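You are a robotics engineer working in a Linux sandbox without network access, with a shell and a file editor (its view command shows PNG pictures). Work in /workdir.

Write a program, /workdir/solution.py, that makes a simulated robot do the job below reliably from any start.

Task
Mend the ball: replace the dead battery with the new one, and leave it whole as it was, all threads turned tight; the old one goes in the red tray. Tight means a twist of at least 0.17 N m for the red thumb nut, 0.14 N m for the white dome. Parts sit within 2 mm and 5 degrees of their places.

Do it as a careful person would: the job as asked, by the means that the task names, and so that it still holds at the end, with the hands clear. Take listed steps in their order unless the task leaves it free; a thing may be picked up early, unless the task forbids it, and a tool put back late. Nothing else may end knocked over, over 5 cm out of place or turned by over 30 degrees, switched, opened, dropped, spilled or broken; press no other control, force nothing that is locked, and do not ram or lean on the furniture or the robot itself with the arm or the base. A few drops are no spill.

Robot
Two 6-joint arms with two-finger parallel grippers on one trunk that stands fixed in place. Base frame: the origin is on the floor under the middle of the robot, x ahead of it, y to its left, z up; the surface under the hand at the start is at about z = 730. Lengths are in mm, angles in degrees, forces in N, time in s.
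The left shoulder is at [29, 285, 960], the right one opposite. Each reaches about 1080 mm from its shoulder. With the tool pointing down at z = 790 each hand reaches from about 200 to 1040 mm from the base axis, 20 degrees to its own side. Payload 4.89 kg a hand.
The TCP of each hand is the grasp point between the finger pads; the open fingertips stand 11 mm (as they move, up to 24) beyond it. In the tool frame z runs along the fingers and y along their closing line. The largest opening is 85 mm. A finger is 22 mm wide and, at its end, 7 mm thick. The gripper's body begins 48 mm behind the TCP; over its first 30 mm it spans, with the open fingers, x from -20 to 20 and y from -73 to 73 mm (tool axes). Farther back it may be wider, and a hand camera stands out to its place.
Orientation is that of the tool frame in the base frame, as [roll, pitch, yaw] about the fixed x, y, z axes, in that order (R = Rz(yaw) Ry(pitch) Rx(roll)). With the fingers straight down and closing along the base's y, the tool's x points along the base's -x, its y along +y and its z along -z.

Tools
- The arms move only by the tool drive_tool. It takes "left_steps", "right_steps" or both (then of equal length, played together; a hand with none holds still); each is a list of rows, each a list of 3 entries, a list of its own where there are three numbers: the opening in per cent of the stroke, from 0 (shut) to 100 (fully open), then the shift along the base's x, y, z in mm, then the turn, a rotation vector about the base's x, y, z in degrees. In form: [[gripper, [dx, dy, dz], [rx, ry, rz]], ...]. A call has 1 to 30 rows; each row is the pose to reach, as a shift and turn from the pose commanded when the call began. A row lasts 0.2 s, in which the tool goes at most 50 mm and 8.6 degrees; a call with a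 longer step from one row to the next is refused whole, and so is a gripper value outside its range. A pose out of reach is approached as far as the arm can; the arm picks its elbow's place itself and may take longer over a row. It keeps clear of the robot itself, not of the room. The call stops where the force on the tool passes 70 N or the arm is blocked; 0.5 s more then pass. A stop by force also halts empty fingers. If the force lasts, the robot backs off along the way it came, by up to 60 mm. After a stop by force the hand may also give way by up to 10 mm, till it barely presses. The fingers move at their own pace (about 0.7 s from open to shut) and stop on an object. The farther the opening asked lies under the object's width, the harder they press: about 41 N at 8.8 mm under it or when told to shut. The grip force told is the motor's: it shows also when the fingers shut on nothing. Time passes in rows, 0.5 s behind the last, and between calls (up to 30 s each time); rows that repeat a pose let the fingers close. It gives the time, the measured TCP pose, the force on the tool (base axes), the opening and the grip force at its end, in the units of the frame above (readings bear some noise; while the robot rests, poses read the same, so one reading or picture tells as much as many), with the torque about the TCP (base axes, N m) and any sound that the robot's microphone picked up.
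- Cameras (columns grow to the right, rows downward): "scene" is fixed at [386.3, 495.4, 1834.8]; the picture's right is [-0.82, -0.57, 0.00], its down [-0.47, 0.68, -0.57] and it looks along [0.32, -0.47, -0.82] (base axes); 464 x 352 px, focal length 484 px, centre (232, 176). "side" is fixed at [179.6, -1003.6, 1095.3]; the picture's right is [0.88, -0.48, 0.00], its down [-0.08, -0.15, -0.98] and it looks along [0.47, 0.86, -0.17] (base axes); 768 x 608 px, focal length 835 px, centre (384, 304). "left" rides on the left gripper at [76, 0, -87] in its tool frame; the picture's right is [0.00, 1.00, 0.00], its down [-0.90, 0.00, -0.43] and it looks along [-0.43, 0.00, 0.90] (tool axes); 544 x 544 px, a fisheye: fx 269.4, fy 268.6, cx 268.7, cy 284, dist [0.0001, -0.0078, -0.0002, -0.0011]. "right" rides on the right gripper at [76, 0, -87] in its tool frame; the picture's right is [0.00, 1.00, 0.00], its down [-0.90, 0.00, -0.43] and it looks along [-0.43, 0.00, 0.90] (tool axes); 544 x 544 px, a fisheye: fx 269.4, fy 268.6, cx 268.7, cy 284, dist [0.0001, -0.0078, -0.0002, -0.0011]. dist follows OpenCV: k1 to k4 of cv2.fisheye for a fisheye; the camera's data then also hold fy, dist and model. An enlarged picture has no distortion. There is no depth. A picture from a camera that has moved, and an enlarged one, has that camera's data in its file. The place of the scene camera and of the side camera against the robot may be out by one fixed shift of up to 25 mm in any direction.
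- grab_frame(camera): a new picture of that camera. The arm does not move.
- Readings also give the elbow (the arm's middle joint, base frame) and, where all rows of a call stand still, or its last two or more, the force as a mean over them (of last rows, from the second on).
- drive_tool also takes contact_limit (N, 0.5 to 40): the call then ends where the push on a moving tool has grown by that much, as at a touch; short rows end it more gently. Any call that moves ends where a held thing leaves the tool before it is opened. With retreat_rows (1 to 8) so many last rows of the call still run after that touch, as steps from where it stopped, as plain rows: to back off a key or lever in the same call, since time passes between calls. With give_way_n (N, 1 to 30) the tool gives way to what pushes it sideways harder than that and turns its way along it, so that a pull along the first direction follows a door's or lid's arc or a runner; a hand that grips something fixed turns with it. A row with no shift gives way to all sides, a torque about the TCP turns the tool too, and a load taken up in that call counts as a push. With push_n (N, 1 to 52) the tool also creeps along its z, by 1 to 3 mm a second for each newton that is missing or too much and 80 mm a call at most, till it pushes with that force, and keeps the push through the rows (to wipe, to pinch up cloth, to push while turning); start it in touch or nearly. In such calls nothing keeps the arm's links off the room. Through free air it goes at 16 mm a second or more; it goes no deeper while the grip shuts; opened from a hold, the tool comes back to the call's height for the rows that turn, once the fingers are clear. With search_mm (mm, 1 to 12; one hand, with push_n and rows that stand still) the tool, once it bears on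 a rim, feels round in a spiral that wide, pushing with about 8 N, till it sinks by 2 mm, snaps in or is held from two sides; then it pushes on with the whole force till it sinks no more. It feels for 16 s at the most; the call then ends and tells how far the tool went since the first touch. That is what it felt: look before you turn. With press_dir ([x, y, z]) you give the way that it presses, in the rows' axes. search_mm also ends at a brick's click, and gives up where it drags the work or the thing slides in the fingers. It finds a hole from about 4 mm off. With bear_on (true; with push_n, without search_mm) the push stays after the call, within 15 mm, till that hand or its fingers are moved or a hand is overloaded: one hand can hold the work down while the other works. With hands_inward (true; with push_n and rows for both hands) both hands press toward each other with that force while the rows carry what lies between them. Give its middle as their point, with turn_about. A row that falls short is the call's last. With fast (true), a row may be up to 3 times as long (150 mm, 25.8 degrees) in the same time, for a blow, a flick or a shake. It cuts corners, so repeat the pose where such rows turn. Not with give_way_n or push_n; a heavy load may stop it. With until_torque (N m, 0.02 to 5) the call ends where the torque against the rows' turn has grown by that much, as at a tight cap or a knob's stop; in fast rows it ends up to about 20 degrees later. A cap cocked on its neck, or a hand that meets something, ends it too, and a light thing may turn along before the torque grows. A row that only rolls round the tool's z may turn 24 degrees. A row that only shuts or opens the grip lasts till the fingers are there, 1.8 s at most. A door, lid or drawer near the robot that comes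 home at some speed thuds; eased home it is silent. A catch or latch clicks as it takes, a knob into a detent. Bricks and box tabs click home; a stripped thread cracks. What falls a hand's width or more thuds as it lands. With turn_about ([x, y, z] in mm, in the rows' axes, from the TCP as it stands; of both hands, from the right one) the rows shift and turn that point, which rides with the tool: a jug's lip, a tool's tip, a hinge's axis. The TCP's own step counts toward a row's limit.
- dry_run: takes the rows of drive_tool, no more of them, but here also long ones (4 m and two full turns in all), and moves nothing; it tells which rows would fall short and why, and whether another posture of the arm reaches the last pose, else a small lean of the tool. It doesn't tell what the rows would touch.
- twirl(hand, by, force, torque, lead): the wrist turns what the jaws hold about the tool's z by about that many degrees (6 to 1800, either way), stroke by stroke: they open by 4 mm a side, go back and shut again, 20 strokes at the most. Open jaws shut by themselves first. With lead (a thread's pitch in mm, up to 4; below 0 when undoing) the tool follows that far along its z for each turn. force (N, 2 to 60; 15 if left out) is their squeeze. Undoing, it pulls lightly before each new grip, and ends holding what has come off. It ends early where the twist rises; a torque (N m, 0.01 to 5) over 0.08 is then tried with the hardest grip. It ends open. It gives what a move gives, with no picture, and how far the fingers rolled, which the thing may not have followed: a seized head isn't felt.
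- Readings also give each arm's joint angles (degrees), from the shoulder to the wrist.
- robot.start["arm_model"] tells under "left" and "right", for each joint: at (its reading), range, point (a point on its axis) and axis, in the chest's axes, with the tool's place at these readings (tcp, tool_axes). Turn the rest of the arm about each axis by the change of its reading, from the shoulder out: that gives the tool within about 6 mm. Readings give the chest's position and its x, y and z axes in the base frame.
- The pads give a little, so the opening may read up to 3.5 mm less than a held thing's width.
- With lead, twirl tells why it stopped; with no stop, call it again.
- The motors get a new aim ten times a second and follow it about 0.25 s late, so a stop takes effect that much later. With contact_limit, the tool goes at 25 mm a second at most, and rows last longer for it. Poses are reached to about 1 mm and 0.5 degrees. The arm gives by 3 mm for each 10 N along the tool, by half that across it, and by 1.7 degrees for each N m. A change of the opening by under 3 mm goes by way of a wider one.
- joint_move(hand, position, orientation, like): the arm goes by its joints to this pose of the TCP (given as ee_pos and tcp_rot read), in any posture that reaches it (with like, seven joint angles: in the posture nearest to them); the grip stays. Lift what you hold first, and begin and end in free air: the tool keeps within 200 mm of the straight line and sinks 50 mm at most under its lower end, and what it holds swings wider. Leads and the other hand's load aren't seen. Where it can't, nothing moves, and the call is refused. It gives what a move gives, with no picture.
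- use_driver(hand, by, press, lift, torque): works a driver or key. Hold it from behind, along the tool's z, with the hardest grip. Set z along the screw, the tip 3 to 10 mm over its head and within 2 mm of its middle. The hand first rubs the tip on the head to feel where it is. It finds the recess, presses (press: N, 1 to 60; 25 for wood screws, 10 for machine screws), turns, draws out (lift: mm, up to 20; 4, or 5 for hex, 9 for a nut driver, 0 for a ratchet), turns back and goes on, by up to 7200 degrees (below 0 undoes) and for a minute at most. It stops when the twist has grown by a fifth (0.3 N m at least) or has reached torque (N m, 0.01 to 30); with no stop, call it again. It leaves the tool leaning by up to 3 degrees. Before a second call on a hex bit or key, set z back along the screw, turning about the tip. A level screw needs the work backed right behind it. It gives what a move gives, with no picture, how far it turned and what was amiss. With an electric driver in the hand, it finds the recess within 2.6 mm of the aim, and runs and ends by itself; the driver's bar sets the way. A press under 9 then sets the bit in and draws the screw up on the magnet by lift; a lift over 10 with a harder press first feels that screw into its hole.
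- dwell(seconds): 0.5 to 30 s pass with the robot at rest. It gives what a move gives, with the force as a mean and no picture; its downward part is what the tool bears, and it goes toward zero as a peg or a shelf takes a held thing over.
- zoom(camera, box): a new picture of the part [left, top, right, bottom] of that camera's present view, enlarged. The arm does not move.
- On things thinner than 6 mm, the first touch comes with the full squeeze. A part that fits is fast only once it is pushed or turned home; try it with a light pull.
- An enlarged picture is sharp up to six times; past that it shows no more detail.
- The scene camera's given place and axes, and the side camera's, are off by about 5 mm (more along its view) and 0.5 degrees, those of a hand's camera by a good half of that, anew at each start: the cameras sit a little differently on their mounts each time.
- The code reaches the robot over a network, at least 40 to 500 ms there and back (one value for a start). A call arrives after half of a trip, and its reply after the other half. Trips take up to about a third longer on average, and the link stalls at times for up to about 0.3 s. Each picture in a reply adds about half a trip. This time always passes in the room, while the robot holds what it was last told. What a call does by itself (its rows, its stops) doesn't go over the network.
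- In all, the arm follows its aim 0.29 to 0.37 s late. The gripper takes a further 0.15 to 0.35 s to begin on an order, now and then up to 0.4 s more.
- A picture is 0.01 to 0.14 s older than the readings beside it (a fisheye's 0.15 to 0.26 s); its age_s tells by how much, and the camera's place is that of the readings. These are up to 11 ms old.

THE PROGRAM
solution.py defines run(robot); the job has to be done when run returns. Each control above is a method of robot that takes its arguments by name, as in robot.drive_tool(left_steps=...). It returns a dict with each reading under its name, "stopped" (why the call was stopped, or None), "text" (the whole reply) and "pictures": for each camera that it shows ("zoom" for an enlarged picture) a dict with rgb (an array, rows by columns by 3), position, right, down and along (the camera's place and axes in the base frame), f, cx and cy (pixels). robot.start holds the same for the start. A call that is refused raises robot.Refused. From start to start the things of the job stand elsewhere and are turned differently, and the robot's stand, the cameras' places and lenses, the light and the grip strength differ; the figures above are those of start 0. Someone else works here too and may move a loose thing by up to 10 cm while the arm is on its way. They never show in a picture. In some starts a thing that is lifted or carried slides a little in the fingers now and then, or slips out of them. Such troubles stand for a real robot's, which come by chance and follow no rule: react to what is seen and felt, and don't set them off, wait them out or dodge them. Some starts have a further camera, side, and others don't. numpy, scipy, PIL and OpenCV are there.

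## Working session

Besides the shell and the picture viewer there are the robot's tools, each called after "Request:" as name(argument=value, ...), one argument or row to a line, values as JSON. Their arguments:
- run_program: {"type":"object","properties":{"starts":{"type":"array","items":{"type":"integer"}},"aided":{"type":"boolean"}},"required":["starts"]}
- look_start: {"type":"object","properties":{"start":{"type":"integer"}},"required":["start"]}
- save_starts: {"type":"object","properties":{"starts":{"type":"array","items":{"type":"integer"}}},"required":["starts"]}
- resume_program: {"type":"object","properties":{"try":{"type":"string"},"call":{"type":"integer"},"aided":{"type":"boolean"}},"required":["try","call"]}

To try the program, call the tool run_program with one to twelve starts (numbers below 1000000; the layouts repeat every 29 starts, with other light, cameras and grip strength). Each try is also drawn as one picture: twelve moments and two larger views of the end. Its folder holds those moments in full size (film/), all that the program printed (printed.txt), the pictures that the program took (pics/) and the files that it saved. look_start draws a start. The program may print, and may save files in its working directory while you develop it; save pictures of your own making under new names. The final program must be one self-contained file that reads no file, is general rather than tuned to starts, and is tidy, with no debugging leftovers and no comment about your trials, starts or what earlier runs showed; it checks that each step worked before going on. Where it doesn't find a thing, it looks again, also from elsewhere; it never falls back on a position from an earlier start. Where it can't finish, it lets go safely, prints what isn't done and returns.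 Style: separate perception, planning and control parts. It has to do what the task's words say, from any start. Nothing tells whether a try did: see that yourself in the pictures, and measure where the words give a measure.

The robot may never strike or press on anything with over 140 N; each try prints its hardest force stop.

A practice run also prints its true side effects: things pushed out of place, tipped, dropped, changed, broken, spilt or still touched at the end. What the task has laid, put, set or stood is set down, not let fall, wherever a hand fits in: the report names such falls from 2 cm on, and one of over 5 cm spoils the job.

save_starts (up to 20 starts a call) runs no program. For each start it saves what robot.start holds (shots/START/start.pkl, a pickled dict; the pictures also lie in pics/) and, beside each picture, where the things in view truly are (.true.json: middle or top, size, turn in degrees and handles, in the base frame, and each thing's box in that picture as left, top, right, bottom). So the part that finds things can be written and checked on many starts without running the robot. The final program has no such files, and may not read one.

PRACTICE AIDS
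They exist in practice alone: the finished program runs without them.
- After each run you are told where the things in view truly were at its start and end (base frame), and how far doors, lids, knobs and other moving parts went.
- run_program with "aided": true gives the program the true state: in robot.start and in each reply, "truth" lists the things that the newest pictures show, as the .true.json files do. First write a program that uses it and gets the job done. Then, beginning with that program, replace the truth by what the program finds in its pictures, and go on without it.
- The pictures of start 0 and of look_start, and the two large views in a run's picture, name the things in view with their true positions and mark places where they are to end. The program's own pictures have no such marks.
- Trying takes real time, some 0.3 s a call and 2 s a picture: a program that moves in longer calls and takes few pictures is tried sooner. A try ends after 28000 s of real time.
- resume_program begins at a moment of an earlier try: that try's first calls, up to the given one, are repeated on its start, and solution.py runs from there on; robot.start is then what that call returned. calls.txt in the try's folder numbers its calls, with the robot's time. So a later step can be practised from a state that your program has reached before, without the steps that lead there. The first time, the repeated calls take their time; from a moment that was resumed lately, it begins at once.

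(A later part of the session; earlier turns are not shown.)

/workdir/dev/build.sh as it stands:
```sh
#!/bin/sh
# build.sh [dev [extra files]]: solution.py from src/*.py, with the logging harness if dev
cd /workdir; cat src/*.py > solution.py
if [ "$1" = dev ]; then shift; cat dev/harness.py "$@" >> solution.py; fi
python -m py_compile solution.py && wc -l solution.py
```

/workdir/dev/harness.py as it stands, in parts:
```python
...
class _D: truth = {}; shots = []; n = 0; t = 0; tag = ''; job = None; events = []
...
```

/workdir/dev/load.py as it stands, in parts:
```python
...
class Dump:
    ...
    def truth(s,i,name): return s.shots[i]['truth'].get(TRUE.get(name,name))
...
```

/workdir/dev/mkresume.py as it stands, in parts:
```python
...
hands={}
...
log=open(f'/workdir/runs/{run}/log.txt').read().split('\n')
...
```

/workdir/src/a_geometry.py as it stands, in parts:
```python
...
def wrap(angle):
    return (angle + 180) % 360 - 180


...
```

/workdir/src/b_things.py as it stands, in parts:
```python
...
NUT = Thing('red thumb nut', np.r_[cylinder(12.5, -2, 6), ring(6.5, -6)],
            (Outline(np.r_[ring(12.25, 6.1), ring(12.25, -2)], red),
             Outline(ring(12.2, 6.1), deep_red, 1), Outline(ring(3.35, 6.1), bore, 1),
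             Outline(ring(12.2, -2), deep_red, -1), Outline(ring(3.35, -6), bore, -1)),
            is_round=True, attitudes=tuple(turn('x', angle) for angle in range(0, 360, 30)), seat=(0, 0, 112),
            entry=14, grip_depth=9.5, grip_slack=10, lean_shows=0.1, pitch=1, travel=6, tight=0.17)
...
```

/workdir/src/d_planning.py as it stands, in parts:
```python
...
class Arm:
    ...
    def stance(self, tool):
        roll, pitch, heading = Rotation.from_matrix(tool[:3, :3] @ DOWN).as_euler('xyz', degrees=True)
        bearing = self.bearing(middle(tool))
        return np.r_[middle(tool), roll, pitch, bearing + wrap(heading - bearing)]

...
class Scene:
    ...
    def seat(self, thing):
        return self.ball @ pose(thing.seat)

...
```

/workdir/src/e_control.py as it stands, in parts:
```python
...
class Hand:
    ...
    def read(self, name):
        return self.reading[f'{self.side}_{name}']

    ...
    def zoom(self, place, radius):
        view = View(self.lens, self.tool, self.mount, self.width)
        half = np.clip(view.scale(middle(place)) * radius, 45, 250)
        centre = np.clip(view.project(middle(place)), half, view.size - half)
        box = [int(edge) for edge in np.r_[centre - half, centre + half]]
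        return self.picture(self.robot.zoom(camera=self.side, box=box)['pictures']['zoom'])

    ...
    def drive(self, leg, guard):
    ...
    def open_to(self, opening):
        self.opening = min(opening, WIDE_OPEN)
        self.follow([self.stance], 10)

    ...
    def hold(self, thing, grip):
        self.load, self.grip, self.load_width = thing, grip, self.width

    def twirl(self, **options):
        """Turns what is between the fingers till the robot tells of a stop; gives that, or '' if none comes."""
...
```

Request:
run_program(
  starts=[120,121,122,123,124,125],
  aided=true,
)

```text
start 120: the program ran to its end; ended at 478 s after 250 calls; force stops 0; side effects: none; picture: runs/038_start120/film.png
truly, at the start (base frame, mm): new battery middle [852.0, 115.0, 744.0], turned -43.0 degrees; white dome middle [871.0, -60.0, 836.0], turned -90.0 degrees; ball scrap top [871.0, -240.0, 734.0], turned -90.0 degrees; blue plug middle [701.0, 319.0, 736.0], turned 90.0 degrees; yellow plug middle [746.0, 309.0, 736.0], turned 90.0 degrees; grey plug middle [791.0, 324.0, 736.0], turned -90.0 degrees; green plug middle [836.0, 313.0, 736.0], turned 90.0 degrees; blue blade fuse middle [660.0, -468.0, 749.0], turned 0.0 degrees
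truly, at the end (base frame, mm): new battery middle [852.0, 115.0, 744.0], turned -43.0 degrees; electronics deck middle [871.0, -60.0, 828.0], turned -91.0 degrees; red thumb nut middle [871.0, -60.0, 842.0], turned -142.0 degrees; white dome middle [742.0, 84.0, 767.0], turned -75.0 degrees; dead battery middle [843.0, -59.0, 805.0], turned -92.0 degrees; ball scrap top [871.0, -240.0, 734.0], turned -90.0 degrees; blue blade fuse middle [660.0, -468.0, 749.0], turned 0.0 degrees; green terminal plug middle [658.0, -522.0, 748.0], turned -90.0 degrees; grey terminal plug middle [712.0, -468.0, 748.0], turned -90.0 degrees; round buzzer middle [714.0, -522.0, 749.0], turned -90.0 degrees; blue plug middle [701.0, 319.0, 736.0], turned 90.0 degrees; plug-in relay middle [768.0, -468.0, 752.0], turned 0.0 degrees; kitting plate middle [741.0, -495.0, 738.0], turned -90.0 degrees; yellow plug middle [746.0, 309.0, 736.0], turned 90.0 degrees; red blade fuse middle [768.0, -522.0, 749.0], turned 0.0 degrees; grey plug middle [791.0, 324.0, 736.0], turned -90.0 degrees
Not done: take off the red thumb nut, take off the deck, put the dead battery in the tray, fit the new battery, fit the deck, fit the red thumb nut, fit the white dome, see that the dead battery lies in the tray.

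start 121: the program ran to its end; ended at 503 s after 245 calls; force stops 0; side effects: none; picture: runs/038_start121/film.png
truly, at the start (base frame, mm): new battery middle [766.0, 313.0, 744.0], turned -4.0 degrees; white dome middle [771.0, 90.0, 836.0], turned -90.0 degrees; ball scrap top [771.0, -90.0, 734.0], turned -90.0 degrees; plug-in relay middle [668.0, -318.0, 752.0], turned 0.0 degrees; grey terminal plug middle [612.0, -318.0, 748.0], turned -90.0 degrees; radio controller middle [723.0, -345.0, 747.0], turned -90.0 degrees; red blade fuse middle [668.0, -372.0, 749.0], turned 0.0 degrees; blue blade fuse middle [560.0, -318.0, 749.0], turned 0.0 degrees; round buzzer middle [614.0, -372.0, 749.0], turned -90.0 degrees; kitting plate middle [641.0, -345.0, 738.0], turned -90.0 degrees; green terminal plug middle [558.0, -372.0, 748.0], turned -90.0 degrees; red tray middle [771.0, -90.0, 744.0], turned -90.0 degrees; blue plug middle [601.0, 469.0, 736.0], turned 90.0 degrees; yellow plug middle [646.0, 459.0, 736.0], turned 90.0 degrees; grey plug middle [691.0, 474.0, 736.0], turned -90.0 degrees
truly, at the end (base frame, mm): new battery middle [766.0, 313.0, 744.0], turned -4.0 degrees; electronics deck middle [771.0, 90.0, 828.0], turned -91.0 degrees; red thumb nut middle [771.0, 90.0, 842.0], turned -140.0 degrees; white dome middle [650.0, 252.0, 767.0], turned -75.0 degrees; dead battery middle [743.0, 91.0, 805.0], turned -91.0 degrees; ball scrap top [771.0, -90.0, 734.0], turned -90.0 degrees; green terminal plug middle [558.0, -372.0, 748.0], turned -90.0 degrees; blue blade fuse middle [560.0, -318.0, 749.0], turned 0.0 degrees; round buzzer middle [614.0, -372.0, 749.0], turned -90.0 degrees; blue plug middle [601.0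, 469.0, 736.0], turned 90.0 degrees; grey terminal plug middle [612.0, -318.0, 748.0], turned -90.0 degrees; red blade fuse middle [668.0, -372.0, 749.0], turned 0.0 degrees; yellow plug middle [646.0, 459.0, 736.0], turned 90.0 degrees; kitting plate middle [641.0, -345.0, 738.0], turned -90.0 degrees; plug-in relay middle [668.0, -318.0, 752.0], turned 0.0 degrees; grey plug middle [691.0, 474.0, 736.0], turned -90.0 degrees
Not done: take off the red thumb nut, take off the deck, put the dead battery in the tray, fit the new battery, fit the deck, fit the red thumb nut, fit the white dome, see that the dead battery lies in the tray.

start 122: the program ran to its end; ended at 456 s after 245 calls; force stops 0; side effects: none; picture: runs/038_start122/film.png
truly, at the start (base frame, mm): new battery middle [734.0, 239.0, 744.0], turned -112.0 degrees; white dome middle [821.0, 40.0, 836.0], turned -90.0 degrees; ball scrap top [821.0, -140.0, 734.0], turned -90.0 degrees; blue plug middle [651.0, 419.0, 736.0], turned 90.0 degrees; yellow plug middle [696.0, 409.0, 736.0], turned 90.0 degrees; grey plug middle [741.0, 424.0, 736.0], turned -90.0 degrees; green plug middle [786.0, 413.0, 736.0], turned 90.0 degrees; blue blade fuse middle [610.0, -368.0, 749.0], turned 0.0 degrees; grey terminal plug middle [662.0, -368.0, 748.0], turned -90.0 degrees; green terminal plug middle [608.0, -422.0, 748.0], turned -90.0 degrees; plug-in relay middle [718.0, -368.0, 752.0], turned 0.0 degrees; round buzzer middle [664.0, -422.0, 749.0], turned -90.0 degrees; kitting plate middle [691.0, -395.0, 738.0], turned -90.0 degrees; red blade fuse middle [718.0, -422.0, 749.0], turned 0.0 degrees
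truly, at the end (base frame, mm): new battery middle [734.0, 239.0, 744.0], turned -112.0 degrees; electronics deck middle [821.0, 40.0, 828.0], turned -91.0 degrees; red thumb nut middle [821.0, 40.0, 842.0], turned -142.0 degrees; white dome middle [830.0, 328.0, 767.0], turned -76.0 degrees; dead battery middle [793.0, 41.0, 805.0], turned -91.0 degrees; ball scrap top [821.0, -140.0, 734.0], turned -90.0 degrees; green terminal plug middle [608.0, -422.0, 748.0], turned -90.0 degrees; blue blade fuse middle [610.0, -368.0, 749.0], turned 0.0 degrees; round buzzer middle [664.0, -422.0, 749.0], turned -90.0 degrees; grey terminal plug middle [662.0, -368.0, 748.0], turned -90.0 degrees; blue plug middle [651.0, 419.0, 736.0], turned 90.0 degrees; red blade fuse middle [718.0, -422.0, 749.0], turned 0.0 degrees; plug-in relay middle [718.0, -368.0, 752.0], turned 0.0 degrees; yellow plug middle [696.0, 409.0, 736.0], turned 90.0 degrees; kitting plate middle [691.0, -395.0, 738.0], turned -90.0 degrees; grey plug middle [741.0, 424.0, 736.0], turned -90.0 degrees
Not done: take off the red thumb nut, take off the deck, put the dead battery in the tray, fit the new battery, fit the deck, fit the red thumb nut, fit the white dome, see that the dead battery lies in the tray.

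start 123: the program ran to its end; ended at 447 s after 246 calls; force stops 0; side effects: none; picture: runs/038_start123/film.png
truly, at the start (base frame, mm): new battery middle [688.0, 0.0, 744.0], turned 123.0 degrees; white dome middle [821.0, -60.0, 836.0], turned -90.0 degrees; ball scrap top [821.0, -240.0, 734.0], turned -90.0 degrees; blue plug middle [651.0, 319.0, 736.0], turned 90.0 degrees; yellow plug middle [696.0, 309.0, 736.0], turned 90.0 degrees; blue blade fuse middle [610.0, -468.0, 749.0], turned 0.0 degrees; grey terminal plug middle [662.0, -468.0, 748.0], turned -90.0 degrees; plug-in relay middle [718.0, -468.0, 752.0], turned 0.0 degrees; red tray middle [821.0, -240.0, 744.0], turned -90.0 degrees; grey plug middle [741.0, 324.0, 736.0], turned -90.0 degrees; round buzzer middle [664.0, -522.0, 749.0], turned -90.0 degrees; kitting plate middle [691.0, -495.0, 738.0], turned -90.0 degrees; green terminal plug middle [608.0, -522.0, 748.0], turned -90.0 degrees; radio controller middle [773.0, -495.0, 747.0], turned -90.0 degrees; red blade fuse middle [718.0, -522.0, 749.0], turned 0.0 degrees; ball robot middle [821.0, -60.0, 790.0], turned -90.0 degrees
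truly, at the end (base frame, mm): new battery middle [688.0, 0.0, 744.0], turned 123.0 degrees; electronics deck middle [821.0, -60.0, 828.0], turned -91.0 degrees; red thumb nut middle [821.0, -60.0, 842.0], turned -142.0 degrees; white dome middle [759.0, 132.0, 767.0], turned -75.0 degrees; dead battery middle [793.0, -59.0, 805.0], turned -91.0 degrees; ball scrap top [821.0, -240.0, 734.0], turned -90.0 degrees; blue blade fuse middle [610.0, -468.0, 749.0], turned 0.0 degrees; green terminal plug middle [608.0, -522.0, 748.0], turned -90.0 degrees; grey terminal plug middle [662.0, -468.0, 748.0], turned -90.0 degrees; round buzzer middle [664.0, -522.0, 749.0], turned -90.0 degrees; blue plug middle [651.0, 319.0, 736.0], turned 90.0 degrees; plug-in relay middle [718.0, -468.0, 752.0], turned 0.0 degrees; kitting plate middle [691.0, -495.0, 738.0], turned -90.0 degrees; red blade fuse middle [718.0, -522.0, 749.0], turned 0.0 degrees; yellow plug middle [696.0, 309.0, 736.0], turned 90.0 degrees; grey plug middle [741.0, 324.0, 736.0], turned -90.0 degrees
Not done: take off the red thumb nut, take off the deck, put the dead battery in the tray, fit the new battery, fit the deck, fit the red thumb nut, fit the white dome, see that the dead battery lies in the tray.

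start 124: the program ran to its end; ended at 445 s after 245 calls; force stops 0; side effects: none; picture: runs/038_start124/film.png
truly, at the start (base frame, mm): new battery middle [636.0, 34.0, 744.0], turned 5.0 degrees; white dome middle [771.0, -10.0, 836.0], turned -90.0 degrees; ball scrap top [771.0, -190.0, 734.0], turned -90.0 degrees; blue plug middle [601.0, 369.0, 736.0], turned 90.0 degrees; yellow plug middle [646.0, 359.0, 736.0], turned 90.0 degrees; grey plug middle [691.0, 374.0, 736.0], turned -90.0 degrees; green plug middle [736.0, 363.0, 736.0], turned 90.0 degrees; blue blade fuse middle [560.0, -418.0, 749.0], turned 0.0 degrees; grey terminal plug middle [612.0, -418.0, 748.0], turned -90.0 degrees; plug-in relay middle [668.0, -418.0, 752.0], turned 0.0 degrees; red tray middle [771.0, -190.0, 744.0], turned -90.0 degrees; green terminal plug middle [558.0, -472.0, 748.0], turned -90.0 degrees; round buzzer middle [614.0, -472.0, 749.0], turned -90.0 degrees; ball robot middle [771.0, -10.0, 790.0], turned -90.0 degrees
truly, at the end (base frame, mm): new battery middle [636.0, 34.0, 744.0], turned 5.0 degrees; electronics deck middle [771.0, -10.0, 828.0], turned -91.0 degrees; red thumb nut middle [771.0, -10.0, 842.0], turned -140.0 degrees; white dome middle [714.0, 184.0, 767.0], turned -62.0 degrees; dead battery middle [743.0, -10.0, 805.0], turned -91.0 degrees; ball scrap top [771.0, -190.0, 734.0], turned -90.0 degrees; blue blade fuse middle [560.0, -418.0, 749.0], turned 0.0 degrees; green terminal plug middle [558.0, -472.0, 748.0], turned -90.0 degrees; grey terminal plug middle [612.0, -418.0, 748.0], turned -90.0 degrees; round buzzer middle [614.0, -472.0, 749.0], turned -90.0 degrees; blue plug middle [601.0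, 369.0, 736.0], turned 90.0 degrees; plug-in relay middle [668.0, -418.0, 752.0], turned 0.0 degrees; red blade fuse middle [668.0, -472.0, 749.0], turned 0.0 degrees; kitting plate middle [641.0, -445.0, 738.0], turned -90.0 degrees; yellow plug middle [646.0, 359.0, 736.0], turned 90.0 degrees; grey plug middle [691.0, 374.0, 736.0], turned -90.0 degrees
Not done: take off the red thumb nut, take off the deck, put the dead battery in the tray, fit the new battery, fit the deck, fit the red thumb nut, fit the white dome, see that the dead battery lies in the tray.

start 125: the program ran to its end; ended at 490 s after 244 calls; force stops 0; side effects: none; picture: runs/038_start125/film.png
truly, at the start (base frame, mm): new battery middle [787.0, 183.0, 744.0], turned 136.0 degrees; white dome middle [771.0, 40.0, 836.0], turned -90.0 degrees; ball scrap top [771.0, -140.0, 734.0], turned -90.0 degrees; blue blade fuse middle [560.0, -368.0, 749.0], turned 0.0 degrees; grey terminal plug middle [612.0, -368.0, 748.0], turned -90.0 degrees; green terminal plug middle [558.0, -422.0, 748.0], turned -90.0 degrees; plug-in relay middle [668.0, -368.0, 752.0], turned 0.0 degrees; blue plug middle [601.0, 419.0, 736.0], turned 90.0 degrees; round buzzer middle [614.0, -422.0, 749.0], turned -90.0 degrees; yellow plug middle [646.0, 409.0, 736.0], turned 90.0 degrees; kitting plate middle [641.0, -395.0, 738.0], turned -90.0 degrees; red blade fuse middle [668.0, -422.0, 749.0], turned 0.0 degrees; grey plug middle [691.0, 424.0, 736.0], turned -90.0 degrees; ball robot middle [771.0, 40.0, 790.0], turned -90.0 degrees; radio controller middle [723.0, -395.0, 747.0], turned -90.0 degrees; green plug middle [736.0, 413.0, 736.0], turned 90.0 degrees
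truly, at the end (base frame, mm): new battery middle [787.0, 183.0, 744.0], turned 136.0 degrees; electronics deck middle [771.0, 40.0, 828.0], turned -91.0 degrees; red thumb nut middle [771.0, 40.0, 842.0], turned -142.0 degrees; white dome middle [706.0, 293.0, 767.0], turned -76.0 degrees; dead battery middle [743.0, 41.0, 805.0], turned -91.0 degrees; ball scrap top [771.0, -140.0, 734.0], turned -90.0 degrees; green terminal plug middle [558.0, -422.0, 748.0], turned -90.0 degrees; blue blade fuse middle [560.0, -368.0, 749.0], turned 0.0 degrees; round buzzer middle [614.0, -422.0, 749.0], turned -90.0 degrees; grey terminal plug middle [612.0, -368.0, 748.0], turned -90.0 degrees; blue plug middle [601.0, 419.0, 736.0], turned 90.0 degrees; red blade fuse middle [668.0, -422.0, 749.0], turned 0.0 degrees; plug-in relay middle [668.0, -368.0, 752.0], turned 0.0 degrees; yellow plug middle [646.0, 409.0, 736.0], turned 90.0 degrees; kitting plate middle [641.0, -395.0, 738.0], turned -90.0 degrees; grey plug middle [691.0, 424.0, 736.0], turned -90.0 degrees
Not done: take off the red thumb nut, take off the deck, put the dead battery in the tray, fit the new battery, fit the deck, fit the red thumb nut, fit the white dome, see that the dead battery lies in the tray.
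```

```bash
cd /workdir && for f in runs/038_*/log.txt; do echo "== $f"; grep "\] X \|Traceback" $f | sed 's/the twist at the wrist rose to the torque asked for/ROSE/' | cut -c1-200; done
```

```text
== runs/038_start120/log.txt
[91 248s] X start past seat -0
[93 263s] X TW 0.4 ROSE 19.0 2 past seat 38 36.0
[95 276s] X TW 0.4 ROSE 1.0 2 past seat 43 36.0
[95 276s] X swing -44.84003202894394 height 20.305126351137687 off [ 0.6 -0.1]
[104 290s] X zero 0.002
[105 292s] X grip 42.9 24.8
[245 466s] X first [0.27, 0.31, 0.21, 0.2, 0.11, 0.04, 0.05, 0.2, 0.4, 0.36, 0.33, 0.27, 0.23, 0.17, 0.12, -0.03, 0.0, 0.22, 0.42, 0.36]
[245 466s] X early [0.19, 0.18, 0.16, 0.1, 0.03, -0.01, 0.02, 0.19, 0.17, 0.24, 0.21, 0.19, 0.15, 0.09, -0.0, -0.02, -0.01, 0.17, 0.22, 0.22]
[245 466s] X late  [0.15, 0.14, 0.16, 0.01, -0.02, -0.03, 0.01, 0.16, 0.19, 0.16, 0.18, 0.16, 0.16, 0.0, -0.02, -0.02, -0.01, 0.15, 0.15, 0.18]
[247 468s] X end past seat 51
== runs/038_start121/log.txt
[86 245s] X start past seat -0
[88 263s] X TW 0.4 ROSE 61.0 2 past seat 37 36.8
[90 277s] X TW 0.4 ROSE 1.0 2 past seat 42 36.3
[90 277s] X swing -13.037194501034351 height 21.203697071308625 off [-0.7  0. ]
[99 292s] X zero 0.004
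[100 294s] X grip 37.7 24.6
[240 489s] X first [0.38, 0.3, 0.31, 0.22, 0.23, 0.23, 0.09, -0.04, 0.17, 0.35, 0.47, 0.31, 0.22, 0.24, 0.27, 0.12, 0.05, -0.02, 0.14, 0.36]
[240 489s] X early [0.2, 0.19, 0.18, 0.16, 0.14, 0.05, 0.01, -0.04, 0.09, 0.17, 0.22, 0.18, 0.18, 0.18, 0.13, 0.04, 0.05, -0.01, 0.1, 0.2]
[240 489s] X late  [0.14, 0.16, 0.13, 0.14, 0.11, 0.01, 0.02, -0.03, 0.07, 0.13, 0.16, 0.15, 0.15, 0.16, 0.11, 0.0, 0.02, -0.02, 0.1, 0.16]
[242 492s] X end past seat 49
== runs/038_start122/log.txt
[85 222s] X start past seat -1
[87 240s] X TW 0.4 ROSE 61.0 2 past seat 35 37.1
[89 253s] X TW 0.4 ROSE 5.0 2 past seat 43 36.0
[89 253s] X swing -10.6423480969205 height 21.298756221099666 off [-0.1  0.2]
[98 266s] X zero 0.009
[99 268s] X grip 42.9 24.0
[239 441s] X first [0.33, 0.32, 0.26, 0.26, 0.22, 0.1, 0.02, -0.01, 0.13, 0.4, 0.25, 0.34, 0.3, 0.28, 0.18, 0.15, 0.04, -0.02, 0.26, 0.42]
[239 441s] X early [0.2, 0.21, 0.17, 0.15, 0.1, 0.07, -0.02, 0.0, 0.15, 0.2, 0.18, 0.21, 0.19, 0.18, 0.13, 0.07, 0.0, -0.01, 0.2, 0.23]
[239 441s] X late  [0.17, 0.15, 0.16, 0.12, 0.08, 0.07, -0.04, -0.02, 0.12, 0.15, 0.14, 0.18, 0.18, 0.13, 0.13, 0.01, -0.01, -0.04, 0.16, 0.23]
[241 443s] X end past seat 51
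== runs/038_start123/log.txt
[86 220s] X start past seat -0
[88 235s] X TW 0.4 ROSE 17.0 2 past seat 39 35.8
[90 248s] X TW 0.4 ROSE 0.0 2 past seat 43 35.8
[90 248s] X swing -46.65819134057904 height 19.601981289279593 off [-0.2  0.1]
[99 262s] X zero -0.0
[100 264s] X grip 43.6 24.6
[240 432s] X first [0.42, 0.34, 0.28, 0.21, 0.16, 0.08, 0.03, 0.06, 0.27, 0.29, 0.36, 0.39, 0.31, 0.26, 0.17, 0.07, -0.01, 0.06, 0.31, 0.45]
[240 432s] X early [0.21, 0.19, 0.17, 0.17, 0.06, 0.03, -0.02, -0.0, 0.16, 0.18, 0.22, 0.18, 0.21, 0.14, 0.11, 0.03, -0.02, 0.03, 0.19, 0.24]
[240 432s] X late  [0.14, 0.16, 0.13, 0.13, 0.04, -0.0, -0.02, 0.01, 0.11, 0.17, 0.16, 0.17, 0.16, 0.08, 0.01, 0.02, 0.0, 0.03, 0.15, 0.14]
[242 434s] X end past seat 51
== runs/038_start124/log.txt
[85 218s] X start past seat -1
[87 233s] X TW 0.4 ROSE 19.0 2 past seat 38 36.0
[89 246s] X TW 0.4 ROSE 1.0 2 past seat 41 36.4
[89 246s] X swing -49.41052475421043 height 20.499909747523816 off [ 0.3 -0.6]
[98 260s] X zero -0.009
[99 262s] X grip 39.5 24.6
[239 430s] X first [0.39, 0.34, 0.32, 0.15, 0.18, 0.13, 0.05, -0.01, 0.17, 0.28, 0.4, 0.35, 0.3, 0.21, 0.23, 0.15, 0.07, 0.0, 0.23, 0.31]
[239 430s] X early [0.18, 0.18, 0.18, 0.16, 0.14, 0.08, 0.02, 0.01, 0.16, 0.16, 0.24, 0.21, 0.21, 0.14, 0.14, 0.03, -0.02, -0.01, 0.15, 0.19]
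[239 430s] X late  [0.13, 0.14, 0.16, 0.15, 0.14, 0.11, 0.01, -0.02, 0.12, 0.16, 0.16, 0.19, 0.16, 0.14, 0.01, 0.03, -0.02, -0.01, 0.11, 0.16]
[241 432s] X end past seat 49
== runs/038_start125/log.txt
[84 236s] X start past seat -0
[86 254s] X TW 0.4 ROSE 62.0 2 past seat 37 36.9
[88 267s] X TW 0.4 ROSE 1.0 2 past seat 43 35.9
[88 267s] X swing -11.058931280604412 height 17.99520386717063 off [-0.   0.2]
[97 282s] X zero 0.0
[98 284s] X grip 44.0 24.3
[238 473s] X first [0.31, 0.29, 0.28, 0.25, 0.2, 0.06, 0.0, 0.07, 0.25, 0.39, 0.41, 0.35, 0.28, 0.21, 0.18, 0.05, -0.03, 0.12, 0.26, 0.4]
[238 473s] X early [0.19, 0.18, 0.18, 0.19, 0.08, 0.05, 0.0, -0.01, 0.15, 0.26, 0.23, 0.21, 0.18, 0.13, 0.08, 0.04, 0.0, 0.01, 0.18, 0.24]
[238 473s] X late  [0.16, 0.15, 0.11, 0.08, 0.03, 0.03, -0.02, -0.02, 0.16, 0.18, 0.16, 0.15, 0.16, 0.15, 0.07, 0.02, -0.03, 0.01, 0.17, 0.17]
[240 476s] X end past seat 51
```

```bash
cd /workdir
cat > dev/x_probe7.py <<'E'

def _rel(hand, place):
    hand.zoom(place, 40); a, b = _D.truth['red thumb nut'], _D.truth['electronics deck']
    return 'past seat %.0f' % -wrap(a['yaw'] - b['yaw'])
def _m(hand, wait, n=4):
    hand.reading = hand.robot.dwell(seconds=wait); m = [hand.read('moment')[2]]
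    for _ in range(n - 1): hand.reading = hand.robot.dwell(seconds=0.5); m.append(hand.read('moment')[2])
    return round(float(np.mean(m)), 3)
def _go(hand, by, rows=1):
    st = hand.stance.copy(); hand.drive([st - np.r_[0, 0, 0, 0, 0, by * (k + 1) / rows] for k in range(rows)], {}); return hand.read('moment')[2]
def experiment(job):
    hand = job.hands[0]; place = job.scene.seat(NUT)
    for torque in (0.25, 0.4):
        hand.twirl(by=360, force=20, lead=1, torque=torque); log('X twirl', torque, _rel(hand, place))
        hand.open_to(0); log('X closed', _m(hand, 0.5), _rel(hand, place))
        for k in range(20):
            m = _go(hand, 1.5)
            if m > 0.2: break
        log('X loaded', k, m, _rel(hand, place))
        log('X hold', [_m(hand, w) for w in (0.5, 3, 6, 15, 30, 30, 30, 30)], _rel(hand, place))
        for by, calls in ((0.1, 10), (0.4, 6), (1.6, 3)):
            log('X crawl %.3f deg/s' % (by / 7), [_go(hand, by, 30) for _ in range(calls)], _rel(hand, place))
        hand.open_to(34); _m(hand, 30); _m(hand, 30); log('X left alone', _rel(hand, place))
E
python dev/mkresume.py 033_start118 92 8 dev/x_probe7.py
```

```text
1663 solution.py
resume 033_start118 call 92 last picture at call 92 confirm red thumb nut load None ['white dome', 'red tray', 'new battery', 'deck', 'red thumb nut', 'dead battery']
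```

Request:
resume_program(
  try="033_start118",
  call=92,
  aided=true,
)

```text
start 118: the program ran to its end; ended at 1138 s after 156 calls; force stops 0; side effects: none; picture: runs/039_start118/film.png
truly, at the start (base frame, mm): new battery middle [794.0, 203.0, 744.0], turned -165.0 degrees; white dome middle [821.0, -10.0, 836.0], turned -90.0 degrees; ball scrap top [821.0, -190.0, 734.0], turned -90.0 degrees; plug-in relay middle [718.0, -418.0, 752.0], turned 0.0 degrees; grey terminal plug middle [663.0, -418.0, 748.0], turned -90.0 degrees; blue blade fuse middle [610.0, -418.0, 749.0], turned 0.0 degrees; round buzzer middle [664.0, -472.0, 749.0], turned -90.0 degrees; red blade fuse middle [718.0, -472.0, 749.0], turned 0.0 degrees; green terminal plug middle [609.0, -472.0, 748.0], turned -90.0 degrees; kitting plate middle [691.0, -445.0, 738.0], turned -90.0 degrees; radio controller middle [773.0, -445.0, 747.0], turned -90.0 degrees; blue plug middle [651.0, 369.0, 736.0], turned 90.0 degrees; yellow plug middle [696.0, 359.0, 736.0], turned 90.0 degrees; red tray middle [821.0, -190.0, 744.0], turned -90.0 degrees; grey plug middle [741.0, 374.0, 736.0], turned -90.0 degrees; green plug middle [786.0, 363.0, 736.0], turned 90.0 degrees
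truly, at the end (base frame, mm): new battery middle [794.0, 203.0, 744.0], turned -165.0 degrees; electronics deck middle [821.0, -10.0, 828.0], turned -91.0 degrees; red thumb nut middle [821.0, -10.0, 842.0], turned -142.0 degrees; white dome middle [686.0, -152.0, 767.0], turned -95.0 degrees; dead battery middle [793.0, -9.0, 805.0], turned -92.0 degrees; ball scrap top [821.0, -190.0, 734.0], turned -90.0 degrees; blue blade fuse middle [610.0, -418.0, 749.0], turned 0.0 degrees; green terminal plug middle [609.0, -472.0, 748.0], turned -90.0 degrees; grey terminal plug middle [663.0, -418.0, 748.0], turned -90.0 degrees; round buzzer middle [664.0, -472.0, 749.0], turned -90.0 degrees; blue plug middle [651.0, 369.0, 736.0], turned 90.0 degrees; plug-in relay middle [718.0, -418.0, 752.0], turned 0.0 degrees; kitting plate middle [691.0, -445.0, 738.0], turned -90.0 degrees; yellow plug middle [696.0, 359.0, 736.0], turned 90.0 degrees; red blade fuse middle [718.0, -472.0, 749.0], turned 0.0 degrees; grey plug middle [741.0, 374.0, 736.0], turned -90.0 degrees
Not done: take off the red thumb nut, take off the deck, put the dead battery in the tray, fit the new battery, fit the deck, fit the red thumb nut, fit the white dome, see that the dead battery lies in the tray.
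```

```bash
cd /workdir && grep "\] X \|Traceback\|Error" runs/039_start118/log.txt | cut -c1-230
```

```text
[94 294s] X twirl 0.25 past seat 28
[100 302s] X closed -0.022 past seat 28
[104 307s] X loaded 2 0.31 past seat 27
[137 494s] X hold [0.122, 0.107, 0.1, 0.088, 0.075, 0.07, 0.08, 0.055] past seat 28
[148 566s] X crawl 0.014 deg/s [0.05, 0.18, 0.14, 0.14, 0.07, 0.16, 0.12, 0.09, 0.09, 0.1] past seat 29
[155 610s] X crawl 0.057 deg/s [0.11, 0.14, 0.11, 0.1, 0.09, 0.14] past seat 31
[159 631s] X crawl 0.229 deg/s [0.3, 0.25, 0.3] past seat 35
[169 705s] X left alone past seat 36
[171 719s] X twirl 0.4 past seat 42
[177 727s] X closed 0.025 past seat 43
[179 729s] X loaded 0 0.34 past seat 42
[212 916s] X hold [0.183, 0.153, 0.14, 0.12, 0.107, 0.153, 0.122, 0.115] past seat 43
[223 988s] X crawl 0.014 deg/s [0.11, 0.13, 0.09, 0.15, 0.16, 0.11, 0.16, 0.16, 0.09, 0.16] past seat 44
[230 1030s] X crawl 0.057 deg/s [0.22, 0.15, 0.19, 0.21, 0.2, 0.19] past seat 46
[234 1052s] X crawl 0.229 deg/s [0.27, 0.21, 0.41] past seat 50
[244 1126s] X left alone past seat 51
```

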